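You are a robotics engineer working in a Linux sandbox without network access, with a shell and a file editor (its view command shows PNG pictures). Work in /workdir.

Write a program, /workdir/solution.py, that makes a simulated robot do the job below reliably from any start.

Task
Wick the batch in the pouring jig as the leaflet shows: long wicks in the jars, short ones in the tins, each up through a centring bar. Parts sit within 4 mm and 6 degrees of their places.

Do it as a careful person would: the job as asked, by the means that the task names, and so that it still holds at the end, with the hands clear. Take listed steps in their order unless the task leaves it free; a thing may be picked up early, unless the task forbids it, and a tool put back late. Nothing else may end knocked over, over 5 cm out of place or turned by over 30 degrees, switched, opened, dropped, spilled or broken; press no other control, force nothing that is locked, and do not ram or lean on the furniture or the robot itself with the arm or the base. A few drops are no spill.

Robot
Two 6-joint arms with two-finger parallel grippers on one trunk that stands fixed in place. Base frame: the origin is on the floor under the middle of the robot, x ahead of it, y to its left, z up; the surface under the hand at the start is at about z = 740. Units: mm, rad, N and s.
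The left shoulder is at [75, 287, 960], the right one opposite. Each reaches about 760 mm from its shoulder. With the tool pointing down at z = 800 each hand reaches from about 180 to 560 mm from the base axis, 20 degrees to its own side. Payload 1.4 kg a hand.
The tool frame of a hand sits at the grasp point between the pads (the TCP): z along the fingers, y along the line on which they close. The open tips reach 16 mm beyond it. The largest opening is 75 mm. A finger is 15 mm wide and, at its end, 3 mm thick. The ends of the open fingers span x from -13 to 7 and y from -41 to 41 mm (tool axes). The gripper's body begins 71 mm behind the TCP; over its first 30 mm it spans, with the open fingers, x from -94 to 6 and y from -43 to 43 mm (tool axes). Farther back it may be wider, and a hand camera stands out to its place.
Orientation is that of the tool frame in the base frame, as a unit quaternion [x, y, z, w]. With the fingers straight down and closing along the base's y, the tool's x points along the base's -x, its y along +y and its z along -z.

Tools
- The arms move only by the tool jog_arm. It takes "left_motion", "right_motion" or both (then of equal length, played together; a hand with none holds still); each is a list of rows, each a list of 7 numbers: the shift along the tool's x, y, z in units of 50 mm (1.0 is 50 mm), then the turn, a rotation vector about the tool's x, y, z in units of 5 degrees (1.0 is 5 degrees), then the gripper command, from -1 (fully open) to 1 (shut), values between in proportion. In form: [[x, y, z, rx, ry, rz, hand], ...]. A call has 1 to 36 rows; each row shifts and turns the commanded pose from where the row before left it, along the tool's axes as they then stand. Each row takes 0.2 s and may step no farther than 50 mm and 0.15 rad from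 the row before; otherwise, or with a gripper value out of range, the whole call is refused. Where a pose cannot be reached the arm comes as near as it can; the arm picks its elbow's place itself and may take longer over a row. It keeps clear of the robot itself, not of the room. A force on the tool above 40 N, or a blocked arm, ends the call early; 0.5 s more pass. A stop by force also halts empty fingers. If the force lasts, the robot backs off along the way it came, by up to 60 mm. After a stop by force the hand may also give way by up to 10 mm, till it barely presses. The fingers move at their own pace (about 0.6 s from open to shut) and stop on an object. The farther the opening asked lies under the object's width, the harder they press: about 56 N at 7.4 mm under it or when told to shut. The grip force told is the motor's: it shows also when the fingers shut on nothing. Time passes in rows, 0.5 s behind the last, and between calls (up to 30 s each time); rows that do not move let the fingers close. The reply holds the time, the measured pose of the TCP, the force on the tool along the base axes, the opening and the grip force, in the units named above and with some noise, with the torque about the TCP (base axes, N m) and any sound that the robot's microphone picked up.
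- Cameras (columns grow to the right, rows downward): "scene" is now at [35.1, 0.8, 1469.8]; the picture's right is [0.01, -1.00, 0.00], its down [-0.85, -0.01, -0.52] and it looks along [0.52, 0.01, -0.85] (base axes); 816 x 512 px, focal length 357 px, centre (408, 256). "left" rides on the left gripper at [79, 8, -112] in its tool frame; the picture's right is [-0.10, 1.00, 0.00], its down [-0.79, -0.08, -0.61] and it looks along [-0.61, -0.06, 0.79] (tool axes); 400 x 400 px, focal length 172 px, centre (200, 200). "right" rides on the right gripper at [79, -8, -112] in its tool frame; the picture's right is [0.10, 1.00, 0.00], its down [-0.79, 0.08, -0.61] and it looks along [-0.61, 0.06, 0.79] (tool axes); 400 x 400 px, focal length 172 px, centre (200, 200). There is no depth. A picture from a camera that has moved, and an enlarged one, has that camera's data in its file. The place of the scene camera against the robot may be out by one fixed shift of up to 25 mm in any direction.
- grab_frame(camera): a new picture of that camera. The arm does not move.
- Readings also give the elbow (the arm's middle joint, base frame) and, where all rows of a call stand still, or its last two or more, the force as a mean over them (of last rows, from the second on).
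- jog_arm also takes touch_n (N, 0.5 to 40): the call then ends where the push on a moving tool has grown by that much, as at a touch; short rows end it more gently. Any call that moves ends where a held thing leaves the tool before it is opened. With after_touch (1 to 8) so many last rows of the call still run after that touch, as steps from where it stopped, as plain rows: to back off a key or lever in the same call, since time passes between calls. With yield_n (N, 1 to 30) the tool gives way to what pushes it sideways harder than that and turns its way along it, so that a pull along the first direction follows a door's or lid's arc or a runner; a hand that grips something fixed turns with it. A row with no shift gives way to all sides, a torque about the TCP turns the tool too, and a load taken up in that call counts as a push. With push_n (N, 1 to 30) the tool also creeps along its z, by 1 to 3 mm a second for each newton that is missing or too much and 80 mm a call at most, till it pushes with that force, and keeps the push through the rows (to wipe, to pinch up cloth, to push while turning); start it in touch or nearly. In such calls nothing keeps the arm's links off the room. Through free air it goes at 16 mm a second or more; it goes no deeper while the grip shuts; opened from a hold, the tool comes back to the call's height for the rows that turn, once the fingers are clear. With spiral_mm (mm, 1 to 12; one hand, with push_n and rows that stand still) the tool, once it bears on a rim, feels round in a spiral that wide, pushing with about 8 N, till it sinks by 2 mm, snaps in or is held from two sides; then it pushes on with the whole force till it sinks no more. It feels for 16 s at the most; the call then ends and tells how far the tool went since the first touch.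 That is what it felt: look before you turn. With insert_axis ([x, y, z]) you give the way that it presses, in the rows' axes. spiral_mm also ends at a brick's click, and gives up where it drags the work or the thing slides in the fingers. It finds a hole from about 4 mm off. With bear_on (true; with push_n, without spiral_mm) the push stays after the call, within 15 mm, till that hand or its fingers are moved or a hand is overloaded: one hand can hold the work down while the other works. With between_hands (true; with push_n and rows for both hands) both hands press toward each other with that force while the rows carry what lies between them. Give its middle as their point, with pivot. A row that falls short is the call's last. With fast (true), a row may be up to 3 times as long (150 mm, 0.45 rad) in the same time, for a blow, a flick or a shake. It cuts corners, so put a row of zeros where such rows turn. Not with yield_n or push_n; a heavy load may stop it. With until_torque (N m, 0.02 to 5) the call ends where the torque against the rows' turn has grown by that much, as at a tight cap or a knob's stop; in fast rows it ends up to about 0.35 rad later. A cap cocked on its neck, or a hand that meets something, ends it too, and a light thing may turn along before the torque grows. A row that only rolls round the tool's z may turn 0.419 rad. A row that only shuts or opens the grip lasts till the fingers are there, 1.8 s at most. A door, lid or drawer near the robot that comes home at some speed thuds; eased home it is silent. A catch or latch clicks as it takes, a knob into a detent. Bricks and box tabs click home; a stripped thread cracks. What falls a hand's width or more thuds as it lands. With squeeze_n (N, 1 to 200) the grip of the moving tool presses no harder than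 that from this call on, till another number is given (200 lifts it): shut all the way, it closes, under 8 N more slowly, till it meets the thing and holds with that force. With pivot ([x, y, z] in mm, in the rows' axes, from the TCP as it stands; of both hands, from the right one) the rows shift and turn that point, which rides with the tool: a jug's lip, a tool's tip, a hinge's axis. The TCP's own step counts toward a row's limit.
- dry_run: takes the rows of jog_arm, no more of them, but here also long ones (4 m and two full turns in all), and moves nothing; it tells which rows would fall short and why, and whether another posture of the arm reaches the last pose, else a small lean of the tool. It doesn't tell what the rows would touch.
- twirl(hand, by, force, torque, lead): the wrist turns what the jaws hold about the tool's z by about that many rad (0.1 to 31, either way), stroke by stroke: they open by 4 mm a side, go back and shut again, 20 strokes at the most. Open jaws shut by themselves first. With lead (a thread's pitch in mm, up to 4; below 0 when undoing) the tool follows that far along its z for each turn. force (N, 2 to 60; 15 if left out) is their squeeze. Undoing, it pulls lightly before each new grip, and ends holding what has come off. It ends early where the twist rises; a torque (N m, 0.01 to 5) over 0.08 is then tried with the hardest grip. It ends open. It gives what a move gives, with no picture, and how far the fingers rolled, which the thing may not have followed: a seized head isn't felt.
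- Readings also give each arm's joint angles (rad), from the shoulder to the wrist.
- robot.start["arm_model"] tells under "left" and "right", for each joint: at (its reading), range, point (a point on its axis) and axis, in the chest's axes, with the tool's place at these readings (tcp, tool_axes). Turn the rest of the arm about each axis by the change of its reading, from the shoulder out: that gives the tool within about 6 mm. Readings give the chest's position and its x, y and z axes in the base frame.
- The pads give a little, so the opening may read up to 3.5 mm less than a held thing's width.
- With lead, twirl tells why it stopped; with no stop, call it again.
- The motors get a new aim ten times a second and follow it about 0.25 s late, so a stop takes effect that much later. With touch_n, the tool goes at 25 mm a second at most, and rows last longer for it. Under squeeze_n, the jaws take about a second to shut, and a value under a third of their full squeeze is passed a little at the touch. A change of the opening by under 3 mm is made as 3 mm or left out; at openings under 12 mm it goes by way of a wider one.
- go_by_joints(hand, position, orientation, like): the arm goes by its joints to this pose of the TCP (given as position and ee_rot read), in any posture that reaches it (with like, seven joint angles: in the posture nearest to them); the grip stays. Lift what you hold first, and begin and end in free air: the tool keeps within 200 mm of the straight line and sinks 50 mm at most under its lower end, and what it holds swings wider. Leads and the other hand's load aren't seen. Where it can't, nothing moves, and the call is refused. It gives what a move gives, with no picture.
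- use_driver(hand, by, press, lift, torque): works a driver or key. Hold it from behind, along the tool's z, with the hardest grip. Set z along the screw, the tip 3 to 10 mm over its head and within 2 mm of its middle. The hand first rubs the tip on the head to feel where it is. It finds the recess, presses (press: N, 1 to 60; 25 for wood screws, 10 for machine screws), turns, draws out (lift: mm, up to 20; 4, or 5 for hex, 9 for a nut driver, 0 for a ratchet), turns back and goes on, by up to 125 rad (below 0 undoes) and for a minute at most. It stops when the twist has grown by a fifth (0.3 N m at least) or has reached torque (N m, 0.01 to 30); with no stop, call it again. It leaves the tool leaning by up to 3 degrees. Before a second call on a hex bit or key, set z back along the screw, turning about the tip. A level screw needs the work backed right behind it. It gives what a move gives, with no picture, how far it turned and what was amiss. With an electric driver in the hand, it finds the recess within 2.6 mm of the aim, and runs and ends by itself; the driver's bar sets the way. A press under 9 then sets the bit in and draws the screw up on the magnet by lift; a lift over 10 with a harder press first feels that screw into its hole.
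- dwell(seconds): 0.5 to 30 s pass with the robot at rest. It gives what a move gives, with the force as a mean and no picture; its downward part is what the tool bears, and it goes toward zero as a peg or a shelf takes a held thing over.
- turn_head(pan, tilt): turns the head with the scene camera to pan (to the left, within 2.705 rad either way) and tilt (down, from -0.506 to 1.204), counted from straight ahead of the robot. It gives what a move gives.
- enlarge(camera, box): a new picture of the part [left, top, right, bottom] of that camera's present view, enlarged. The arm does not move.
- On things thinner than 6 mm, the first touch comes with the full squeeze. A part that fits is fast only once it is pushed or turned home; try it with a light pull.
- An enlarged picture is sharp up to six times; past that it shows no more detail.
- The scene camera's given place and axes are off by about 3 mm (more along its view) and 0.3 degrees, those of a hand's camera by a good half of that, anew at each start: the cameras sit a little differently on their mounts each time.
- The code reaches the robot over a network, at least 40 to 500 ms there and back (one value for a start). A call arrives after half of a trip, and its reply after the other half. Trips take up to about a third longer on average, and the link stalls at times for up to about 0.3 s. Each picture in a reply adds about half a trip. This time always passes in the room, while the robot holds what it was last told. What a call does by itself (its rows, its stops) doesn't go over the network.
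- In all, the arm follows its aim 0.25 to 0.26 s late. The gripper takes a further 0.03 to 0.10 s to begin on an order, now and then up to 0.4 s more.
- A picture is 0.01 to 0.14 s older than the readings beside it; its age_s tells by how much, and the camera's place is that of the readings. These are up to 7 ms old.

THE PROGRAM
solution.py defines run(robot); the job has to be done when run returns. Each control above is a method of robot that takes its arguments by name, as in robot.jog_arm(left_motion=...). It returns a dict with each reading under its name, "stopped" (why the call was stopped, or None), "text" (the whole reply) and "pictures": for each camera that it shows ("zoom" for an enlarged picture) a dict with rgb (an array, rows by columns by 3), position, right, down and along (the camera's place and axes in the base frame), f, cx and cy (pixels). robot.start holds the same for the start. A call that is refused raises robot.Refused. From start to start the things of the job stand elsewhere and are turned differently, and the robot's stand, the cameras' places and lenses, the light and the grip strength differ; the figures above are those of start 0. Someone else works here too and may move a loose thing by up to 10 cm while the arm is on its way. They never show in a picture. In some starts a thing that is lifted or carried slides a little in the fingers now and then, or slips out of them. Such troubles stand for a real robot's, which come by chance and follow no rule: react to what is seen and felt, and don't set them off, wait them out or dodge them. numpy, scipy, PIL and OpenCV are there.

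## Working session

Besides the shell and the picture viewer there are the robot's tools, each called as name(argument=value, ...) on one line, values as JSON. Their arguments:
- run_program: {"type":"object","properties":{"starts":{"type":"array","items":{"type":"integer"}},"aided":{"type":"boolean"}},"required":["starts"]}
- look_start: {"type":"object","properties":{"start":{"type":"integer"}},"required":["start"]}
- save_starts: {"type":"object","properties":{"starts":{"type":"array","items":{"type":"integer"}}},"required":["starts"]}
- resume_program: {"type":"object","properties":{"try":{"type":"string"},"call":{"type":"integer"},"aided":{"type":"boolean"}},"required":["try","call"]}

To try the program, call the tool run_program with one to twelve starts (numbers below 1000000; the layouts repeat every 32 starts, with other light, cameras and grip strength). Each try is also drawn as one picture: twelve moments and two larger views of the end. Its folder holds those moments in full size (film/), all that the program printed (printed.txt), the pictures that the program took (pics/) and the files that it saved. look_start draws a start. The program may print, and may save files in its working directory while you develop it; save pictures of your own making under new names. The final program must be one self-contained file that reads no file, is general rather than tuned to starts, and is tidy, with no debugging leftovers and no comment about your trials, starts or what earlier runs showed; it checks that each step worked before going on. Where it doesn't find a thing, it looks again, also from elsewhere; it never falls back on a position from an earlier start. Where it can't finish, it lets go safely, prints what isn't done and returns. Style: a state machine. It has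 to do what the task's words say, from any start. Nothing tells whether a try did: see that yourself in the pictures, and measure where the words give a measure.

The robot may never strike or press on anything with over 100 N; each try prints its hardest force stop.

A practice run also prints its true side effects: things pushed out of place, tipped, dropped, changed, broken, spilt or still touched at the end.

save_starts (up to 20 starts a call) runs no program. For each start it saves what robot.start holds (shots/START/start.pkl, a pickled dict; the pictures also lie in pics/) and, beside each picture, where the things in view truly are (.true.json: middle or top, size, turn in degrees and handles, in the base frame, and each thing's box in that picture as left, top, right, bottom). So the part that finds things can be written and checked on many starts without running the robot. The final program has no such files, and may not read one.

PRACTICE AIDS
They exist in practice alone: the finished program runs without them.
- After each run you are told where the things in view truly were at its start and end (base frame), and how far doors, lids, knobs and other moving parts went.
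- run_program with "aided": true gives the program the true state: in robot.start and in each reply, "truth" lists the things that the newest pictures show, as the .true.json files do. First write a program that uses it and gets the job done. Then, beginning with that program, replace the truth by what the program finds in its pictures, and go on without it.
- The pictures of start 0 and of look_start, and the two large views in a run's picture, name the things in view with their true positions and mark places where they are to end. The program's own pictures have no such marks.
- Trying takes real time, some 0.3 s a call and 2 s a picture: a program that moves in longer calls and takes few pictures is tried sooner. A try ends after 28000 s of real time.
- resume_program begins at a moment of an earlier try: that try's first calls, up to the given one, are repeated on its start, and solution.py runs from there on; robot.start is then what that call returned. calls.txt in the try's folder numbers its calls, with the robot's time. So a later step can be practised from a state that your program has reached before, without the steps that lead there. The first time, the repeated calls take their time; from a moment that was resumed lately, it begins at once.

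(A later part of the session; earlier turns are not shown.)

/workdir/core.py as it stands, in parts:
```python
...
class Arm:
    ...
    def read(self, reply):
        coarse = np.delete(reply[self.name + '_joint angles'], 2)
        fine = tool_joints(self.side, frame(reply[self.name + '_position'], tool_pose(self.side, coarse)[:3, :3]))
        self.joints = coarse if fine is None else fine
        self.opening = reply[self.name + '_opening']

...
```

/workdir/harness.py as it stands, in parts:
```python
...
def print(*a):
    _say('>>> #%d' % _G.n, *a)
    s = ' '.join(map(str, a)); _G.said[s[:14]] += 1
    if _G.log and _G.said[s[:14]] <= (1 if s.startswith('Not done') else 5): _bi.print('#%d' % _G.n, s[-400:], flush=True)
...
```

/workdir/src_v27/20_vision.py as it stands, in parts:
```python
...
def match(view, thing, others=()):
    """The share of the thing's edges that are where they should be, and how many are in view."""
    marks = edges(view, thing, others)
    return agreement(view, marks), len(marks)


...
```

run_program(starts=[215,202,217,218,219,220,221,222,223,224,225,226], aided=true)

```text
start 215: the program ran to its end; ended at 1090 s after 720 calls; force stops 0; side effects: none; picture: runs/029_start215/film.png
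truly, at the start (base frame, mm): amber jar middle [600.0, 109.0, 774.0], turned -123.0 degrees; long wick middle [349.0, -117.0, 789.0], turned -104.0 degrees; centring bar middle [389.0, 304.0, 748.0], turned -10.0 degrees; low tin middle [635.0, -1.0, 760.0], turned 69.0 degrees; short wick middle [414.0, 196.0, 775.0], turned -168.0 degrees; centring bar middle [356.0, 195.0, 748.0], turned 58.0 degrees; amber jar middle [651.0, 313.0, 774.0], turned 46.0 degrees; long wick middle [434.0, -120.0, 789.0], turned -76.0 degrees; centring bar middle [350.0, 98.0, 748.0], turned 5.0 degrees; low tin middle [662.0, -93.0, 760.0], turned 95.0 degrees; centring bar middle [394.0, 8.0, 748.0], turned -34.0 degrees; amber jar middle [563.0, 238.0, 774.0], turned -94.0 degrees; long wick middle [481.0, -139.0, 789.0], turned -72.0 degrees; centring bar middle [391.0, -70.0, 748.0], turned 172.0 degrees; rotor hub middle [390.0, -390.0, 755.0], turned -90.0 degrees; rotor vane middle [484.0, -372.0, 764.0], turned -90.0 degrees
truly, at the end (base frame, mm): amber jar middle [484.0, 120.0, 787.0], turned -153.0 degrees; long wick middle [485.0, 120.0, 807.0], turned -75.0 degrees; centring bar middle [485.0, 280.0, 823.0], turned 0.0 degrees; low tin middle [485.0, 201.0, 773.0], turned 24.0 degrees; short wick middle [485.0, 200.0, 793.0], turned -37.0 degrees; centring bar middle [484.0, 199.0, 795.0], turned 0.0 degrees; amber jar middle [484.0, -39.0, 787.0], turned 15.0 degrees; long wick middle [485.0, 280.0, 807.0], turned -178.0 degrees; centring bar middle [485.0, 40.0, 795.0], turned 0.0 degrees; low tin middle [485.0, 40.0, 773.0], turned 108.0 degrees; centring bar middle [485.0, 120.0, 823.0], turned 0.0 degrees; amber jar middle [485.0, 280.0, 787.0], turned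 -50.0 degrees; centring bar middle [485.0, -40.0, 823.0], turned 180.0 degrees; rotor hub middle [390.0, -390.0, 755.0], turned -90.0 degrees; wax fir tree middle [415.0, -695.0, 768.0], turned -90.0 degrees; rotor vane middle [484.0, -372.0, 764.0], turned -90.0 degrees
#45 Setback: the tin or a thing near it is not where it was
#688 Trying again: the bar did not go over the wick
#720 END t=1088 real 1045 cpu 97

start 202: the program ran to its end; ended at 905 s after 636 calls; force stops 0; side effects: none; picture: runs/029_start202/film.png
truly, at the start (base frame, mm): amber jar middle [271.0, 413.0, 774.0], turned -131.0 degrees; long wick middle [311.0, -120.0, 789.0], turned -66.0 degrees; centring bar middle [587.0, 270.0, 748.0], turned 96.0 degrees; low tin middle [463.0, 276.0, 760.0], turned 178.0 degrees; short wick middle [467.0, 184.0, 775.0], turned 78.0 degrees; centring bar middle [254.0, 67.0, 748.0], turned 10.0 degrees; amber jar middle [305.0, 283.0, 774.0], turned -50.0 degrees; long wick middle [424.0, -130.0, 789.0], turned -100.0 degrees; centring bar middle [466.0, 107.0, 748.0], turned -143.0 degrees; low tin middle [538.0, -20.0, 760.0], turned -52.0 degrees; short wick middle [511.0, 186.0, 775.0], turned 165.0 degrees; centring bar middle [276.0, -235.0, 748.0], turned -4.0 degrees; amber jar middle [469.0, 379.0, 774.0], turned -56.0 degrees; long wick middle [569.0, -147.0, 789.0], turned -59.0 degrees; centring bar middle [303.0, -46.0, 748.0], turned 113.0 degrees; rotor vane middle [384.0, -372.0, 764.0], turned -90.0 degrees
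truly, at the end (base frame, mm): amber jar middle [385.0, 120.0, 787.0], turned -100.0 degrees; long wick middle [384.0, 280.0, 807.0], turned -166.0 degrees; centring bar middle [384.0, 122.0, 823.0], turned 1.0 degrees; low tin middle [384.0, 200.0, 773.0], turned 88.0 degrees; centring bar middle [384.0, 281.0, 823.0], turned 0.0 degrees; amber jar middle [385.0, 279.0, 787.0], turned -96.0 degrees; centring bar middle [384.0, 201.0, 795.0], turned 180.0 degrees; low tin middle [385.0, 40.0, 773.0], turned 112.0 degrees; short wick middle [384.0, 200.0, 793.0], turned -136.0 degrees; centring bar middle [385.0, 40.0, 795.0], turned 0.0 degrees; amber jar middle [384.0, -40.0, 787.0], turned -131.0 degrees; centring bar middle [385.0, -40.0, 823.0], turned 0.0 degrees; rotor hub middle [290.0, -390.0, 755.0], turned -90.0 degrees; wax fir tree middle [315.0, -695.0, 768.0], turned -90.0 degrees; carousel base middle [400.0, -555.0, 757.0], turned -90.0 degrees; rotor vane middle [384.0, -372.0, 764.0], turned -90.0 degrees
#636 END t=904 real 852 cpu 73

start 217: the program ran to its end; ended at 1045 s after 730 calls; force stops 0; side effects: none; picture: runs/029_start217/film.png
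truly, at the start (base frame, mm): amber jar middle [515.0, 241.0, 774.0], turned 64.0 degrees; long wick middle [245.0, -262.0, 789.0], turned -70.0 degrees; centring bar middle [355.0, 139.0, 748.0], turned 122.0 degrees; low tin middle [534.0, -182.0, 760.0], turned -62.0 degrees; short wick middle [250.0, 235.0, 775.0], turned -55.0 degrees; centring bar middle [268.0, 74.0, 748.0], turned -8.0 degrees; amber jar middle [514.0, 147.0, 774.0], turned 96.0 degrees; long wick middle [470.0, -326.0, 789.0], turned -96.0 degrees; centring bar middle [333.0, -31.0, 748.0], turned -13.0 degrees; low tin middle [536.0, -7.0, 760.0], turned 168.0 degrees; short wick middle [351.0, 245.0, 775.0], turned -36.0 degrees; centring bar middle [304.0, -95.0, 748.0], turned 7.0 degrees; amber jar middle [638.0, 167.0, 774.0], turned -90.0 degrees; long wick middle [578.0, -283.0, 789.0], turned -68.0 degrees; centring bar middle [310.0, -239.0, 748.0], turned 100.0 degrees; rotor vane middle [434.0, -404.0, 764.0], turned 90.0 degrees
truly, at the end (base frame, mm): amber jar middle [434.0, -30.0, 787.0], turned -176.0 degrees; centring bar middle [434.0, -31.0, 823.0], turned 0.0 degrees; low tin middle [436.0, -110.0, 773.0], turned -48.0 degrees; centring bar middle [435.0, 130.0, 823.0], turned 0.0 degrees; amber jar middle [434.0, 129.0, 787.0], turned 96.0 degrees; centring bar middle [435.0, -190.0, 823.0], turned 0.0 degrees; low tin middle [434.0, 51.0, 773.0], turned 124.0 degrees; short wick middle [435.0, 50.0, 793.0], turned -80.0 degrees; centring bar middle [434.0, 49.0, 795.0], turned -1.0 degrees; amber jar middle [435.0, -189.0, 787.0], turned -121.0 degrees; centring bar middle [436.0, -111.0, 795.0], turned 0.0 degrees; rotor hub middle [340.0, -540.0, 755.0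], turned -90.0 degrees; rotor vane middle [434.0, -522.0, 764.0], turned -90.0 degrees; rotor vane middle [434.0, -404.0, 764.0], turned 90.0 degrees; rotor vane middle [490.0, -522.0, 764.0], turned -90.0 degrees; vane block middle [490.0, -463.0, 752.0], turned -90.0 degrees
#327 Trying again: the short wick sits badly
#675 Setback: the bar or a thing near it is not where it was
#730 END t=1044 real 1006 cpu 111

start 218: the program ran to its end; ended at 1198 s after 713 calls; force stops 0; side effects: none; picture: runs/029_start218/film.png
truly, at the start (base frame, mm): amber jar middle [462.0, 226.0, 774.0], turned -84.0 degrees; long wick middle [335.0, -250.0, 789.0], turned -103.0 degrees; centring bar middle [619.0, 281.0, 748.0], turned -18.0 degrees; low tin middle [517.0, -70.0, 760.0], turned -28.0 degrees; short wick middle [571.0, 192.0, 775.0], turned -106.0 degrees; centring bar middle [225.0, 111.0, 748.0], turned 76.0 degrees; amber jar middle [565.0, 22.0, 774.0], turned -89.0 degrees; long wick middle [451.0, -166.0, 789.0], turned -81.0 degrees; centring bar middle [469.0, 128.0, 748.0], turned 76.0 degrees; low tin middle [519.0, -175.0, 760.0], turned -5.0 degrees; short wick middle [525.0, 250.0, 775.0], turned 10.0 degrees; centring bar middle [209.0, -301.0, 748.0], turned -155.0 degrees; amber jar middle [472.0, 27.0, 774.0], turned -65.0 degrees; long wick middle [448.0, -226.0, 789.0], turned -83.0 degrees; centring bar middle [240.0, -156.0, 748.0], turned 34.0 degrees; rotor vane middle [384.0, -354.0, 764.0], turned 90.0 degrees
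truly, at the end (base frame, mm): amber jar middle [385.0, 20.0, 787.0], turned -113.0 degrees; centring bar middle [385.0, -60.0, 795.0], turned 0.0 degrees; low tin middle [386.0, 100.0, 773.0], turned -148.0 degrees; short wick middle [385.0, -61.0, 793.0], turned -137.0 degrees; centring bar middle [386.0, 180.0, 823.0], turned 0.0 degrees; amber jar middle [385.0, -139.0, 787.0], turned -119.0 degrees; centring bar middle [386.0, 101.0, 795.0], turned 0.0 degrees; low tin middle [385.0, -60.0, 773.0], turned 10.0 degrees; centring bar middle [385.0, -138.0, 823.0], turned -180.0 degrees; amber jar middle [385.0, 181.0, 787.0], turned 130.0 degrees; long wick middle [385.0, 20.0, 807.0], turned 115.0 degrees; centring bar middle [385.0, 19.0, 823.0], turned 0.0 degrees; rotor hub middle [290.0, -490.0, 755.0], turned -90.0 degrees; rotor vane middle [384.0, -472.0, 764.0], turned -90.0 degrees; rotor vane middle [384.0, -354.0, 764.0], turned 90.0 degrees; rotor vane middle [440.0, -472.0, 764.0], turned -90.0 degrees
#73 REFUSED go_by_joints it found no way there; nothing moved
#79 REFUSED go_by_joints it found no way there; nothing moved
#713 END t=1196 real 1080 cpu 104

start 219: the program ran to its end; ended at 1108 s after 638 calls; force stops 0; side effects: none; picture: runs/029_start219/film.png
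truly, at the start (base frame, mm): amber jar middle [570.0, 216.0, 774.0], turned -138.0 degrees; long wick middle [282.0, -323.0, 789.0], turned -92.0 degrees; centring bar middle [308.0, 222.0, 748.0], turned 4.0 degrees; low tin middle [567.0, -75.0, 760.0], turned 179.0 degrees; short wick middle [547.0, 33.0, 775.0], turned 148.0 degrees; centring bar middle [312.0, 132.0, 748.0], turned -118.0 degrees; amber jar middle [504.0, 105.0, 774.0], turned -118.0 degrees; long wick middle [393.0, -302.0, 789.0], turned -76.0 degrees; centring bar middle [288.0, 24.0, 748.0], turned 117.0 degrees; low tin middle [458.0, -225.0, 760.0], turned -6.0 degrees; short wick middle [440.0, 186.0, 775.0], turned 61.0 degrees; centring bar middle [229.0, -87.0, 748.0], turned 74.0 degrees; amber jar middle [481.0, -41.0, 774.0], turned 59.0 degrees; centring bar middle [293.0, -140.0, 748.0], turned -98.0 degrees; rotor vane middle [384.0, -404.0, 764.0], turned 90.0 degrees; rotor vane middle [440.0, -404.0, 764.0], turned 90.0 degrees
truly, at the end (base frame, mm): amber jar middle [385.0, -30.0, 787.0], turned -168.0 degrees; centring bar middle [385.0, 51.0, 795.0], turned 1.0 degrees; low tin middle [384.0, 50.0, 773.0], turned -91.0 degrees; centring bar middle [385.0, 129.0, 823.0], turned 0.0 degrees; amber jar middle [385.0, 131.0, 787.0], turned -132.0 degrees; centring bar middle [385.0, -109.0, 795.0], turned 0.0 degrees; low tin middle [385.0, -110.0, 773.0], turned 143.0 degrees; short wick middle [385.0, 50.0, 793.0], turned -85.0 degrees; centring bar middle [384.0, -191.0, 823.0], turned 0.0 degrees; amber jar middle [385.0, -191.0, 787.0], turned 29.0 degrees; long wick middle [385.0, 130.0, 807.0], turned -51.0 degrees; centring bar middle [385.0, -31.0, 823.0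], turned -180.0 degrees; rotor hub middle [290.0, -540.0, 755.0], turned -90.0 degrees; rotor vane middle [384.0, -522.0, 764.0], turned -90.0 degrees; rotor vane middle [384.0, -404.0, 764.0], turned 90.0 degrees; rotor vane middle [440.0, -522.0, 764.0], turned -90.0 degrees
#638 END t=1104 real 1019 cpu 85

start 220: the program ran to its end; ended at 947 s after 658 calls; force stops 0; side effects: none; picture: runs/029_start220/film.png
truly, at the start (base frame, mm): amber jar middle [623.0, 137.0, 774.0], turned 54.0 degrees; long wick middle [259.0, -245.0, 789.0], turned -109.0 degrees; centring bar middle [236.0, 111.0, 748.0], turned -5.0 degrees; low tin middle [467.0, -187.0, 760.0], turned -34.0 degrees; short wick middle [303.0, -120.0, 775.0], turned -152.0 degrees; centring bar middle [236.0, 30.0, 748.0], turned 159.0 degrees; amber jar middle [493.0, 5.0, 774.0], turned -49.0 degrees; long wick middle [501.0, -343.0, 789.0], turned -110.0 degrees; centring bar middle [236.0, 226.0, 748.0], turned 110.0 degrees; low tin middle [471.0, -278.0, 760.0], turned 61.0 degrees; short wick middle [335.0, 184.0, 775.0], turned -172.0 degrees; centring bar middle [209.0, -86.0, 748.0], turned 8.0 degrees; amber jar middle [527.0, -96.0, 774.0], turned -94.0 degrees; long wick middle [337.0, -350.0, 789.0], turned -97.0 degrees; centring bar middle [231.0, -311.0, 748.0], turned -131.0 degrees; rotor vane middle [384.0, -454.0, 764.0], turned 90.0 degrees
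truly, at the end (base frame, mm): amber jar middle [384.0, 80.0, 787.0], turned -21.0 degrees; long wick middle [387.0, -81.0, 807.0], turned -33.0 degrees; centring bar middle [385.0, -241.0, 823.0], turned 0.0 degrees; low tin middle [385.0, 1.0, 773.0], turned 101.0 degrees; short wick middle [385.0, -160.0, 793.0], turned -121.0 degrees; centring bar middle [385.0, 79.0, 823.0], turned 180.0 degrees; amber jar middle [386.0, -80.0, 787.0], turned -34.0 degrees; long wick middle [385.0, 80.0, 807.0], turned -64.0 degrees; centring bar middle [385.0, 0.0, 795.0], turned 180.0 degrees; low tin middle [385.0, -160.0, 773.0], turned 75.0 degrees; short wick middle [385.0, 0.0, 793.0], turned 159.0 degrees; centring bar middle [386.0, -81.0, 823.0], turned 0.0 degrees; amber jar middle [384.0, -240.0, 787.0], turned -78.0 degrees; centring bar middle [386.0, -160.0, 795.0], turned 180.0 degrees; rotor hub middle [290.0, -590.0, 755.0], turned -90.0 degrees; rotor vane middle [384.0, -572.0, 764.0], turned -90.0 degrees
#437 Setback: the bar or a thing near it is not where it was
#451 Setback: the bar or a thing near it is not where it was
#658 END t=946 real 911 cpu 105

start 221: the program ran to its end; ended at 963 s after 711 calls; force stops 0; side effects: none; picture: runs/029_start221/film.png
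truly, at the start (base frame, mm): amber jar middle [249.0, 236.0, 774.0], turned -122.0 degrees; long wick middle [202.0, -268.0, 789.0], turned -109.0 degrees; centring bar middle [344.0, 284.0, 748.0], turned -115.0 degrees; low tin middle [478.0, -197.0, 760.0], turned 66.0 degrees; short wick middle [452.0, 146.0, 775.0], turned -135.0 degrees; centring bar middle [286.0, 120.0, 748.0], turned 28.0 degrees; amber jar middle [499.0, 23.0, 774.0], turned 15.0 degrees; long wick middle [263.0, -225.0, 789.0], turned -103.0 degrees; centring bar middle [288.0, -3.0, 748.0], turned -23.0 degrees; low tin middle [589.0, -290.0, 760.0], turned -177.0 degrees; short wick middle [582.0, 218.0, 775.0], turned 130.0 degrees; centring bar middle [283.0, -96.0, 748.0], turned -50.0 degrees; amber jar middle [525.0, 126.0, 774.0], turned 121.0 degrees; long wick middle [433.0, -327.0, 789.0], turned -102.0 degrees; centring bar middle [318.0, -402.0, 748.0], turned -104.0 degrees; rotor vane middle [384.0, -404.0, 764.0], turned 90.0 degrees
truly, at the end (base frame, mm): amber jar middle [384.0, -30.0, 787.0], turned -47.0 degrees; long wick middle [385.0, -30.0, 807.0], turned 73.0 degrees; centring bar middle [386.0, 50.0, 795.0], turned 180.0 degrees; low tin middle [386.0, 50.0, 773.0], turned -113.0 degrees; short wick middle [386.0, 50.0, 793.0], turned 47.0 degrees; centring bar middle [385.0, 130.0, 823.0], turned 180.0 degrees; amber jar middle [385.0, -190.0, 787.0], turned -60.0 degrees; long wick middle [385.0, 130.0, 807.0], turned 33.0 degrees; centring bar middle [385.0, -188.0, 823.0], turned -180.0 degrees; low tin middle [386.0, -110.0, 773.0], turned 17.0 degrees; short wick middle [386.0, -109.0, 793.0], turned 84.0 degrees; centring bar middle [386.0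, -109.0, 795.0], turned -180.0 degrees; amber jar middle [384.0, 130.0, 787.0], turned 90.0 degrees; centring bar middle [385.0, -31.0, 823.0], turned 0.0 degrees; rotor hub middle [290.0, -540.0, 755.0], turned -90.0 degrees; rotor vane middle [384.0, -522.0, 764.0], turned -90.0 degrees
#522 Trying again: the bar did not go over the wick
#711 END t=962 real 940 cpu 97

start 222: the program ran to its end; ended at 965 s after 662 calls; force stops 0; side effects: none; picture: runs/029_start222/film.png
truly, at the start (base frame, mm): amber jar middle [514.0, 205.0, 774.0], turned 116.0 degrees; long wick middle [276.0, -209.0, 789.0], turned -94.0 degrees; centring bar middle [321.0, 293.0, 748.0], turned 69.0 degrees; low tin middle [520.0, -50.0, 760.0], turned -49.0 degrees; short wick middle [330.0, 187.0, 775.0], turned -130.0 degrees; centring bar middle [314.0, 142.0, 748.0], turned 2.0 degrees; amber jar middle [613.0, 269.0, 774.0], turned -94.0 degrees; long wick middle [378.0, -188.0, 789.0], turned -102.0 degrees; centring bar middle [287.0, 100.0, 748.0], turned 2.0 degrees; low tin middle [581.0, -152.0, 760.0], turned -30.0 degrees; short wick middle [492.0, 328.0, 775.0], turned -130.0 degrees; centring bar middle [285.0, 34.0, 748.0], turned 125.0 degrees; amber jar middle [550.0, 89.0, 774.0], turned 139.0 degrees; long wick middle [425.0, -228.0, 789.0], turned -84.0 degrees; centring bar middle [278.0, -109.0, 748.0], turned 34.0 degrees; rotor vane middle [434.0, -304.0, 764.0], turned 90.0 degrees
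truly, at the end (base frame, mm): amber jar middle [434.0, 231.0, 787.0], turned 101.0 degrees; long wick middle [435.0, 231.0, 807.0], turned 25.0 degrees; centring bar middle [436.0, 150.0, 795.0], turned 0.0 degrees; low tin middle [436.0, 150.0, 773.0], turned -34.0 degrees; short wick middle [437.0, 150.0, 793.0], turned -116.0 degrees; centring bar middle [435.0, 70.0, 823.0], turned 1.0 degrees; amber jar middle [435.0, -89.0, 787.0], turned -139.0 degrees; long wick middle [434.0, 70.0, 807.0], turned -56.0 degrees; centring bar middle [435.0, 230.0, 823.0], turned 0.0 degrees; low tin middle [436.0, -10.0, 773.0], turned 149.0 degrees; short wick middle [436.0, -10.0, 793.0], turned 165.0 degrees; centring bar middle [436.0, -9.0, 795.0], turned 0.0 degrees; amber jar middle [435.0, 71.0, 787.0], turned 124.0 degrees; long wick middle [435.0, -90.0, 807.0], turned -78.0 degrees; centring bar middle [434.0, -89.0, 823.0], turned 1.0 degrees; rotor hub middle [340.0, -440.0, 755.0], turned -90.0 degrees
#90 Setback: the tin or a thing near it is not where it was
#662 END t=963 real 886 cpu 90

start 223: the program ran to its end; ended at 998 s after 655 calls; force stops 0; side effects: none; picture: runs/029_start223/film.png
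truly, at the start (base frame, mm): amber jar middle [549.0, 127.0, 774.0], turned -35.0 degrees; long wick middle [288.0, -280.0, 789.0], turned -102.0 degrees; centring bar middle [289.0, 227.0, 748.0], turned 101.0 degrees; low tin middle [535.0, -125.0, 760.0], turned -70.0 degrees; short wick middle [495.0, 32.0, 775.0], turned -124.0 degrees; centring bar middle [302.0, 79.0, 748.0], turned -139.0 degrees; long wick middle [404.0, -305.0, 789.0], turned -70.0 degrees; centring bar middle [322.0, -55.0, 748.0], turned 34.0 degrees; low tin middle [300.0, -401.0, 760.0], turned -50.0 degrees; short wick middle [444.0, 249.0, 775.0], turned -40.0 degrees; centring bar middle [269.0, -116.0, 748.0], turned -14.0 degrees; amber jar middle [540.0, -220.0, 774.0], turned 8.0 degrees; long wick middle [517.0, -318.0, 789.0], turned -101.0 degrees; centring bar middle [302.0, -225.0, 748.0], turned -154.0 degrees; rotor vane middle [434.0, -404.0, 764.0], turned 90.0 degrees; rotor vane middle [490.0, -404.0, 764.0], turned 90.0 degrees
truly, at the end (base frame, mm): amber jar middle [434.0, 130.0, 787.0], turned 176.0 degrees; centring bar middle [434.0, 50.0, 795.0], turned 180.0 degrees; low tin middle [435.0, -109.0, 773.0], turned -100.0 degrees; centring bar middle [434.0, -30.0, 823.0], turned 180.0 degrees; amber jar middle [435.0, -30.0, 787.0], turned -158.0 degrees; centring bar middle [434.0, 130.0, 823.0], turned 180.0 degrees; low tin middle [435.0, 49.0, 773.0], turned 129.0 degrees; short wick middle [435.0, 50.0, 793.0], turned -67.0 degrees; centring bar middle [434.0, -191.0, 823.0], turned 0.0 degrees; amber jar middle [434.0, -190.0, 787.0], turned 8.0 degrees; long wick middle [435.0, 130.0, 807.0], turned -22.0 degrees; centring bar middle [435.0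, -110.0, 795.0], turned -180.0 degrees; rotor hub middle [340.0, -540.0, 755.0], turned -90.0 degrees; rotor vane middle [434.0, -522.0, 764.0], turned -90.0 degrees; rotor vane middle [434.0, -404.0, 764.0], turned 90.0 degrees; rotor vane middle [490.0, -522.0, 764.0], turned -90.0 degrees
#655 END t=996 real 923 cpu 81

start 224: the program ran to its end; ended at 1236 s after 869 calls; force stops 0; side effects: none; picture: runs/029_start224/film.png
truly, at the start (base frame, mm): amber jar middle [393.0, 210.0, 774.0], turned 167.0 degrees; long wick middle [314.0, -145.0, 789.0], turned -59.0 degrees; centring bar middle [598.0, 223.0, 748.0], turned 170.0 degrees; low tin middle [627.0, -93.0, 760.0], turned 71.0 degrees; short wick middle [666.0, 244.0, 775.0], turned 90.0 degrees; centring bar middle [321.0, 36.0, 748.0], turned 36.0 degrees; amber jar middle [559.0, 133.0, 774.0], turned 13.0 degrees; long wick middle [462.0, -261.0, 789.0], turned -61.0 degrees; centring bar middle [409.0, 28.0, 748.0], turned -95.0 degrees; low tin middle [554.0, -193.0, 760.0], turned 10.0 degrees; short wick middle [456.0, 304.0, 775.0], turned -54.0 degrees; centring bar middle [381.0, -145.0, 748.0], turned -32.0 degrees; amber jar middle [641.0, 35.0, 774.0], turned -105.0 degrees; long wick middle [592.0, -261.0, 789.0], turned -81.0 degrees; centring bar middle [647.0, -242.0, 748.0], turned -79.0 degrees; rotor hub middle [390.0, -490.0, 755.0], turned -90.0 degrees
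truly, at the end (base frame, mm): amber jar middle [485.0, 179.0, 787.0], turned 167.0 degrees; long wick middle [485.0, 179.0, 807.0], turned 125.0 degrees; centring bar middle [485.0, 180.0, 823.0], turned -180.0 degrees; low tin middle [484.0, 100.0, 773.0], turned 116.0 degrees; centring bar middle [484.0, 101.0, 795.0], turned 0.0 degrees; amber jar middle [484.0, 20.0, 787.0], turned -18.0 degrees; centring bar middle [484.0, -137.0, 823.0], turned -180.0 degrees; low tin middle [484.0, -60.0, 773.0], turned 174.0 degrees; short wick middle [484.0, 100.0, 793.0], turned 110.0 degrees; centring bar middle [484.0, -62.0, 795.0], turned 0.0 degrees; amber jar middle [485.0, -140.0, 787.0], turned 1.0 degrees; centring bar middle [484.0, 18.0, 823.0], turned -1.0 degrees; rotor hub middle [390.0, -490.0, 755.0], turned -90.0 degrees; rotor vane middle [484.0, -472.0, 764.0], turned -90.0 degrees; rotor vane middle [484.0, -354.0, 764.0], turned 90.0 degrees; carousel base middle [500.0, -655.0, 757.0], turned -90.0 degrees
#611 Setback: the bar or a thing near it is not where it was
#715 Trying again: the bar sits badly
#869 END t=1234 real 1161 cpu 121

start 225: the program ran to its end; ended at 1144 s after 655 calls; force stops 0; side effects: none; picture: runs/029_start225/film.png
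truly, at the start (base frame, mm): amber jar middle [268.0, 158.0, 774.0], turned 178.0 degrees; long wick middle [380.0, -293.0, 789.0], turned -94.0 degrees; centring bar middle [337.0, -30.0, 748.0], turned -22.0 degrees; low tin middle [512.0, -196.0, 760.0], turned 16.0 degrees; short wick middle [328.0, 228.0, 775.0], turned 85.0 degrees; centring bar middle [262.0, 24.0, 748.0], turned 171.0 degrees; amber jar middle [513.0, 187.0, 774.0], turned -52.0 degrees; long wick middle [563.0, -308.0, 789.0], turned -65.0 degrees; centring bar middle [592.0, 62.0, 748.0], turned 5.0 degrees; low tin middle [597.0, -230.0, 760.0], turned -84.0 degrees; short wick middle [533.0, 20.0, 775.0], turned 4.0 degrees; centring bar middle [295.0, -264.0, 748.0], turned -83.0 degrees; amber jar middle [526.0, -71.0, 774.0], turned -90.0 degrees; long wick middle [418.0, -310.0, 789.0], turned -100.0 degrees; centring bar middle [311.0, -107.0, 748.0], turned 68.0 degrees; rotor vane middle [434.0, -404.0, 764.0], turned 90.0 degrees
truly, at the end (base frame, mm): amber jar middle [435.0, -190.0, 787.0], turned 150.0 degrees; long wick middle [435.0, -30.0, 807.0], turned -81.0 degrees; centring bar middle [435.0, -31.0, 823.0], turned 0.0 degrees; low tin middle [435.0, -109.0, 773.0], turned -28.0 degrees; short wick middle [435.0, 50.0, 793.0], turned 104.0 degrees; centring bar middle [435.0, -190.0, 823.0], turned 179.0 degrees; amber jar middle [434.0, 130.0, 787.0], turned -52.0 degrees; long wick middle [434.0, 131.0, 807.0], turned 5.0 degrees; centring bar middle [435.0, 130.0, 823.0], turned 0.0 degrees; low tin middle [435.0, 50.0, 773.0], turned -8.0 degrees; centring bar middle [435.0, -109.0, 795.0], turned 180.0 degrees; amber jar middle [435.0, -30.0, 787.0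], turned -91.0 degrees; centring bar middle [435.0, 51.0, 795.0], turned -180.0 degrees; rotor hub middle [340.0, -540.0, 755.0], turned -90.0 degrees; rotor vane middle [434.0, -522.0, 764.0], turned -90.0 degrees; rotor vane middle [434.0, -404.0, 764.0], turned 90.0 degrees
#655 END t=1140 real 1029 cpu 95

start 226: the program ran to its end; ended at 994 s after 691 calls; force stops 0; side effects: none; picture: runs/029_start226/film.png
truly, at the start (base frame, mm): amber jar middle [234.0, 282.0, 774.0], turned 168.0 degrees; long wick middle [313.0, -283.0, 789.0], turned -84.0 degrees; centring bar middle [248.0, -7.0, 748.0], turned -113.0 degrees; low tin middle [236.0, -146.0, 760.0], turned -133.0 degrees; short wick middle [562.0, 91.0, 775.0], turned -172.0 degrees; centring bar middle [260.0, 109.0, 748.0], turned -83.0 degrees; amber jar middle [533.0, 222.0, 774.0], turned 61.0 degrees; long wick middle [333.0, -244.0, 789.0], turned -80.0 degrees; centring bar middle [329.0, -41.0, 748.0], turned -90.0 degrees; low tin middle [515.0, -169.0, 760.0], turned 87.0 degrees; short wick middle [499.0, 286.0, 775.0], turned -108.0 degrees; centring bar middle [548.0, -66.0, 748.0], turned 104.0 degrees; amber jar middle [475.0, 27.0, 774.0], turned -5.0 degrees; long wick middle [531.0, -248.0, 789.0], turned -71.0 degrees; centring bar middle [232.0, -291.0, 748.0], turned 73.0 degrees; rotor vane middle [384.0, -354.0, 764.0], turned 90.0 degrees
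truly, at the end (base frame, mm): amber jar middle [385.0, 181.0, 787.0], turned 33.0 degrees; long wick middle [387.0, 20.0, 807.0], turned -65.0 degrees; centring bar middle [386.0, -60.0, 795.0], turned 180.0 degrees; low tin middle [385.0, 100.0, 773.0], turned -117.0 degrees; centring bar middle [386.0, 100.0, 795.0], turned 0.0 degrees; amber jar middle [386.0, 21.0, 787.0], turned 31.0 degrees; centring bar middle [386.0, 19.0, 823.0], turned 180.0 degrees; low tin middle [385.0, -60.0, 773.0], turned 102.0 degrees; short wick middle [385.0, 100.0, 793.0], turned 99.0 degrees; centring bar middle [385.0, 179.0, 823.0], turned -180.0 degrees; amber jar middle [385.0, -140.0, 787.0], turned -170.0 degrees; long wick middle [385.0, 180.0, 807.0], turned 4.0 degrees; centring bar middle [386.0, -140.0, 823.0], turned 0.0 degrees; rotor hub middle [290.0, -490.0, 755.0], turned -90.0 degrees; rotor vane middle [384.0, -472.0, 764.0], turned -90.0 degrees; rotor vane middle [384.0, -354.0, 764.0], turned 90.0 degrees
#691 END t=993 real 975 cpu 86
```

```bash
cd /workdir && export OMP_NUM_THREADS=1 OPENBLAS_NUM_THREADS=1; cat t81.py; python3 t81.py 'runs/029_*'; awk '/CHOOSE bar/{p=1} p' runs/029_start224/log.txt | grep -E "CHOOSE|check|>>>" | cut -c1-200
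```

```text
# end pictures of a batch, from the last head tiles
from dev import *
ims=[]
for run in sorted(glob.glob(sys.argv[1])):
    fs=sorted(glob.glob(run+'/pics/*_zoom.json'),key=lambda f:int(os.path.basename(f).split('_')[0]))
    hs=[f[:-5] for f in fs if json.load(open(f))['position'][2]>1400][-6:]
    v=View([loadpic(f) for f in hs]); v.tone-=colour_cast(v)
    flat=plan_view(v,70,2.0); y=np.argwhere(cv2.morphologyEx(np.uint8(is_yellow(flat)),cv2.MORPH_OPEN,np.ones((5,5)))>0)*2+AREA_LOW
    y=y[(y[:,0]>300)&(y[:,0]<640)&(y[:,1]>-300)&(y[:,1]<440)]
    c=np.r_[np.median(y,0),800]; u=v.project(c); s=1.75/(v.f/v.depth(c))
    ims.append(label(cv2.warpAffine(rgb(v),np.array([[s,0,400-s*u[0]],[0,s,110-s*u[1]]]),(800,220),flags=cv2.INTER_CUBIC),run[5:]))
save('v/m.png',ims,2)
#561 t=818 CHOOSE bar at [303.5  41.3] -> 1 left tilt 8 az 36/0 open 40 gap 28/22
  #603 check True s=0.99 loc [-0.3  0.1 -0.5 -0.   0.1  0.1] | off [-1.3  0.7 -0.3 -0.2 -0.  -0.3] top [-1.3  0.7 -0.3] true-est [0.3 0.3 0.8] tilt 0/0.2 yaw 0.3
#603 t=877 CHOOSE bar at [ 364.8 -138.7] -> 3 right tilt 24 az -31/0 open 40 gap 13/23
>>> #611 Setback: the bar or a thing near it is not where it was
#618 t=899 CHOOSE bar at [ 321.1 -227.1] -> 3 right tilt 8 az -34/0 open 40 gap 28/23
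  #658 check True s=0.99 loc [-0.4  0.  -0.7 -0.1 -0.1  0. ] | off [-1.3 -1.8 -0.6  0.5  0.  -0. ] top [-1.3 -2.  -0.6] true-est [ 0.3 -0.1  1.1] tilt 0/0.5 yaw 0.0
#658 t=956 CHOOSE bar at [579.9 229. ] -> 0 left tilt 24 az -10/0 open 40 gap 10/39
  #706 check True s=0.99 loc [ 0.  -0.  -0.2  0.   0.   0. ] | off [ 0.  -0.4  4.6 -0.8  7.8 -0.2] top [ 2.2 -0.2  4.4] true-est [ 1.9  0.3 -1. ] tilt 7/7.8 yaw 0.2
  #709 check True s=0.95 loc [ 1.3 -2.2 -0.2  0.3 -0.1  0. ] | off [ 1.7 -1.3  2.7 -1.4  4.5 -1.3] top [ 3.  -0.9  2.6] true-est [0.6 1.1 0.8] tilt 7/4.7 yaw 1.3
  #712 check True s=0.82 loc [ 0.9  0.5 -1.1 -0.1  0.   0.4] | off [ 2.6 -1.1  0.8  0.2  0.8  3.1] top [ 2.8 -1.2  0.8] true-est [0.3 1.2 2.7] tilt 7/0.8 yaw -3.1
  #715 check True s=0.99 loc [-0.8 -1.   0.  -0.3 -0.2 -0.4] | off [ 1.7 -0.9  2.4 -4.1  6.3 -1.3] top [3.4 0.3 2.3] true-est [0.5 0.3 1.2] tilt 7/7.5 yaw 1.5
>>> #715 Trying again: the bar sits badly
#715 t=1036 CHOOSE bar at [469.2 185. ] -> 0 left tilt 24 az 0/0 open 29 gap 5/39
  #754 check True s=0.98 loc [-0.1 -0.6 -0.2  0.   0.1 -0.1] | off [-2.2 -0.4  2.7 -1.   2.6 -0.1] top [-1.5 -0.1  2.7] true-est [ 1.8  0.3 -2.2] tilt 0/2.8 yaw 0.1
  #757 check True s=1.0 loc [ 0.2 -1.5 -0.2  0.2 -0.3  0. ] | off [ 0.  -0.9 -0.   0.1  0.  -0.4] top [ 0. -1. -0.] true-est [-0.   1.   0.5] tilt 0/0.1 yaw 0.4
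#757 t=1084 CHOOSE bar at [392.   34.3] -> 4 right tilt 38 az 85/0 open 29 gap 8/38
  #797 check True s=0.99 loc [-0.8  0.7 -0.5  0.3  0.1  0.4] | off [-0.7  1.9 -0.2 -0.6  0.1 -0.3] top [-0.7  2.  -0.2] true-est [-0.3  1.   0.7] tilt 0/0.6 yaw 0.3
#797 t=1139 CHOOSE bar at [ 629.6 -234.8] -> 2 right tilt 32 az 11/90 ENDS SLIDE open 75 gap 7/17
  #862 check True s=0.97 loc [-1.2  1.  -0.4  0.2 -0.   0.2] | off [-0.9 -1.6 -0.9  0.3 -0.  -0.6] top [-0.9 -1.7 -0.9] true-est [-0.  -0.4  1.4] tilt 0/0.3 yaw -0.4
>>> #869 END t=1234 real 1161 cpu 121
```

View /workdir/v/m.png

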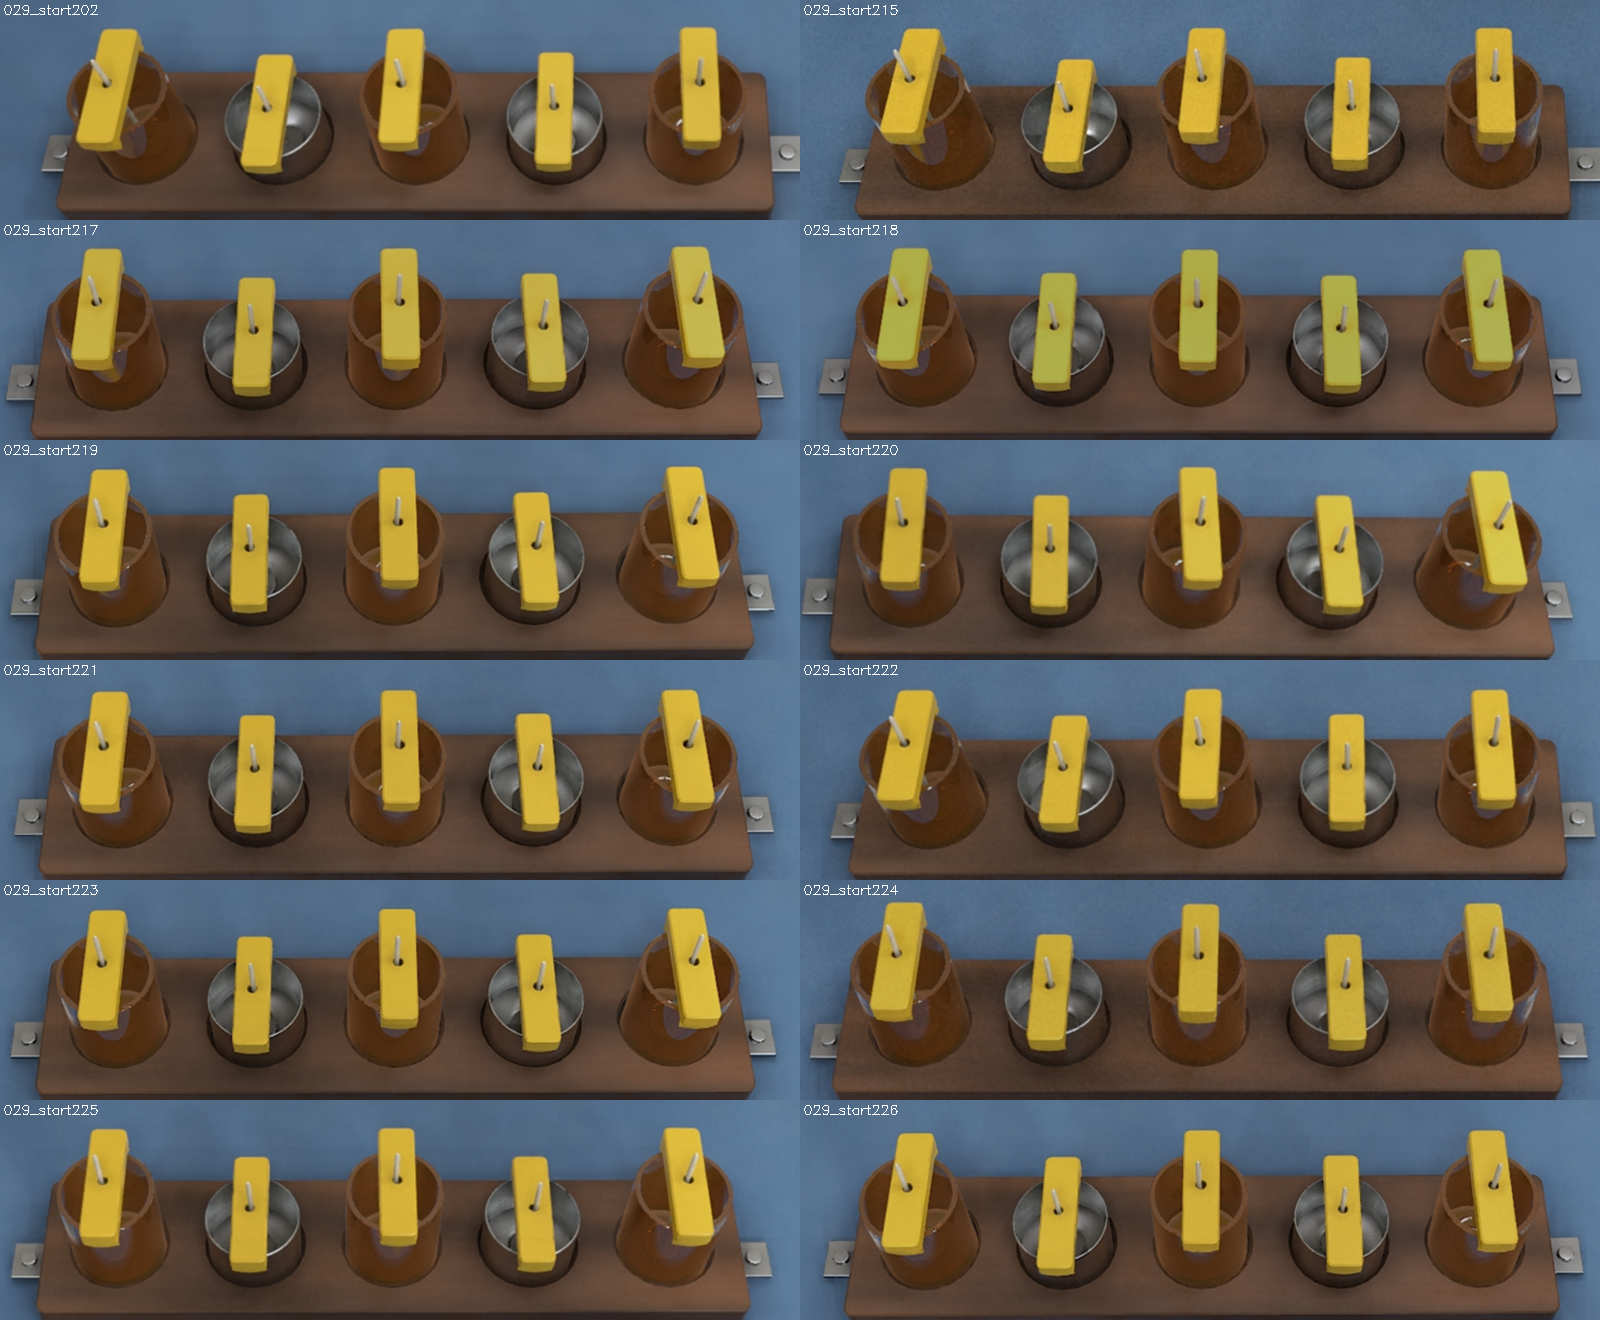

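```bash
cd /workdir && cat > t86.py <<'E'
import glob,numpy as np,re
np.set_printoptions(precision=1,suppress=True,linewidth=200)
def ok(kind,off,top):
    return np.linalg.norm((off[:3]+top)/2)<3 and np.hypot(*off[3:5])<4.5 and (kind!='bar' or abs(off[5])<4.5)
n=0;multi=0
for d in sorted(glob.glob('runs/02[1-9]_*')):
    if d.endswith('113'): continue
    try: L=open(d+'/log.txt').read().split('\n')
    except Exception: continue
    seq=[];kind=None;bad=False
    for l in L+['#0 t=0 CHOOSE x at [] -> 9 left']:
        m=re.match(r'#(\d+) t=\d+ CHOOSE (.*?) at .* -> (.*?) (left|right)',l)
        if m or 'SURVEY' in l:
            if seq and len(tgt)==1 and 'wick' not in kind:
                n+=1
                if len(seq)>1:
                    O=np.array([s[1] for s in seq]);T=np.array([s[2] for s in seq])
                    true=(seq[-1][1][:3]+seq[-1][2])/2+seq[-1][3]
                    print(d[5:],seq[0][0],kind,'each',[int(ok(kind,s[1],s[2])) for s in seq],'mean',[int(ok(kind,O[:k+1].mean(0),T[:k+1].mean(0))) for k in range(len(seq))],'s',[s[5] for s in seq],'true',true,'tilt',seq[-1][4],'BAD' if bad else '')
            seq=[];bad=False
            if m: kind,tgt=m[2],m[3]
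        m=re.match(r'  #(\d+) check True s=(.*?) .* off \[(.*?)\] top \[(.*?)\] true-est \[(.*?)\] tilt (\d+)/',l)
        if m: seq.append((int(m[1]),*(np.array(m[k].split(),float) for k in (3,4,5)),int(m[6]),m[2]))
        if 'sits badly' in l: bad=True
print(n)
E
python3 t86.py | cut -c1-190; grep -n "def refit" -A28 src/20_vision.py
```

```text
024_start108 723 bar each [0, 1] mean [0, 1] s ['1.0', '1.0'] true [ 0.  -0.1  0.5] tilt 0 
024_start110 667 bar each [0, 1] mean [0, 1] s ['0.98', '1.0'] true [-1.   0.   0.5] tilt 0 
026_start109 592 bar each [0, 1] mean [0, 1] s ['1.0', '1.0'] true [0.  0.9 0.5] tilt 0 
026_start126 730 bar each [0, 1] mean [0, 1] s ['1.0', '0.98'] true [0.  1.  0.5] tilt 0 
026_start127 692 bar each [0, 1] mean [0, 1] s ['1.0', '1.0'] true [-1.1 -0.1  0.5] tilt 0 
028_start200 524 bar each [0, 1] mean [0, 1] s ['1.0', '1.0'] true [-1.   2.   0.5] tilt 0 
028_start201 638 bar each [0, 1] mean [0, 1] s ['1.0', '1.0'] true [-0.  -0.9  0.5] tilt 0 
028_start204 654 bar each [1, 1] mean [1, 1] s ['1.0', '0.87'] true [ 0.  -2.   0.5] tilt 0 
028_start205 529 bar each [0, 1] mean [0, 1] s ['0.99', '1.0'] true [-1.   1.   0.5] tilt 0 
028_start212 664 bar each [0, 1] mean [0, 1] s ['1.0', '1.0'] true [-1.   0.   0.5] tilt 0 
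028_start213 586 bar each [0, 1] mean [0, 1] s ['0.99', '1.0'] true [-1.  -2.   0.5] tilt 0 
029_start217 720 bar each [0, 1] mean [0, 1] s ['1.0', '0.97'] true [-1.1 -1.   0.5] tilt 0 
029_start218 633 bar each [0, 1] mean [0, 1] s ['0.96', '1.0'] true [ 0.  -1.   0.5] tilt 0 
029_start219 583 bar each [0, 1] mean [0, 1] s ['1.0', '1.0'] true [-0.9 -1.   0.5] tilt 0 
029_start219 628 bar each [0, 1] mean [0, 1] s ['1.0', '0.96'] true [ 0.  -1.   0.5] tilt 0 
029_start222 576 bar each [0, 1] mean [0, 1] s ['1.0', '1.0'] true [-1.   0.9  0.5] tilt 0 
029_start223 566 bar each [0, 1] mean [0, 1] s ['0.99', '1.0'] true [-1.   0.   0.5] tilt 0 
029_start223 645 bar each [0, 1] mean [0, 1] s ['1.0', '1.0'] true [-1.  -1.   0.5] tilt 0 
029_start224 706 bar each [0, 0, 0, 0] mean [0, 0, 0, 0] s ['0.99', '0.95', '0.82', '0.99'] true [ 3.  -0.   3.5] tilt 7 BAD
029_start224 754 bar each [0, 1] mean [0, 1] s ['0.98', '1.0'] true [0.  0.1 0.5] tilt 0 
429
333:def refit(view, thing, others, *covariances):
334-    """Fit a thing within the first of these covariances that no other clearly beats. Gives its index."""
335-    start, matches, poses = thing.pose, [], []
336-    for covariance in covariances:
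337-        thing.pose = start
338-        hunch = hunt([(view, edges(view, thing, others))], thing.position, covariance, 600)
339-        fit(view, {thing: covariance}, others, hunches={thing: hunch}, reaches=(2, 1.5, 1.2, 1.2))
340-        matches.append(match(view, thing, others))
341-        poses.append(thing.pose)
342-    best, count = max(matches)
343-    chosen = next(k for k, (share, _) in enumerate(matches) if best < 0.6 or share >= best - max(0.15, 9 / count))
344-    thing.pose = poses[chosen]
345-    return chosen
346-
347-
348-def level_steps(thing, reach):
349-    shifts, yaws = np.arange(-reach, reach + 0.1, 1.5), [-8, -4, 0, 4, 8] if thing.kind == BAR or thing.toppled else [0]
350-    return grid(shifts, shifts, [0], [0], [0], np.radians(yaws))
351-
```

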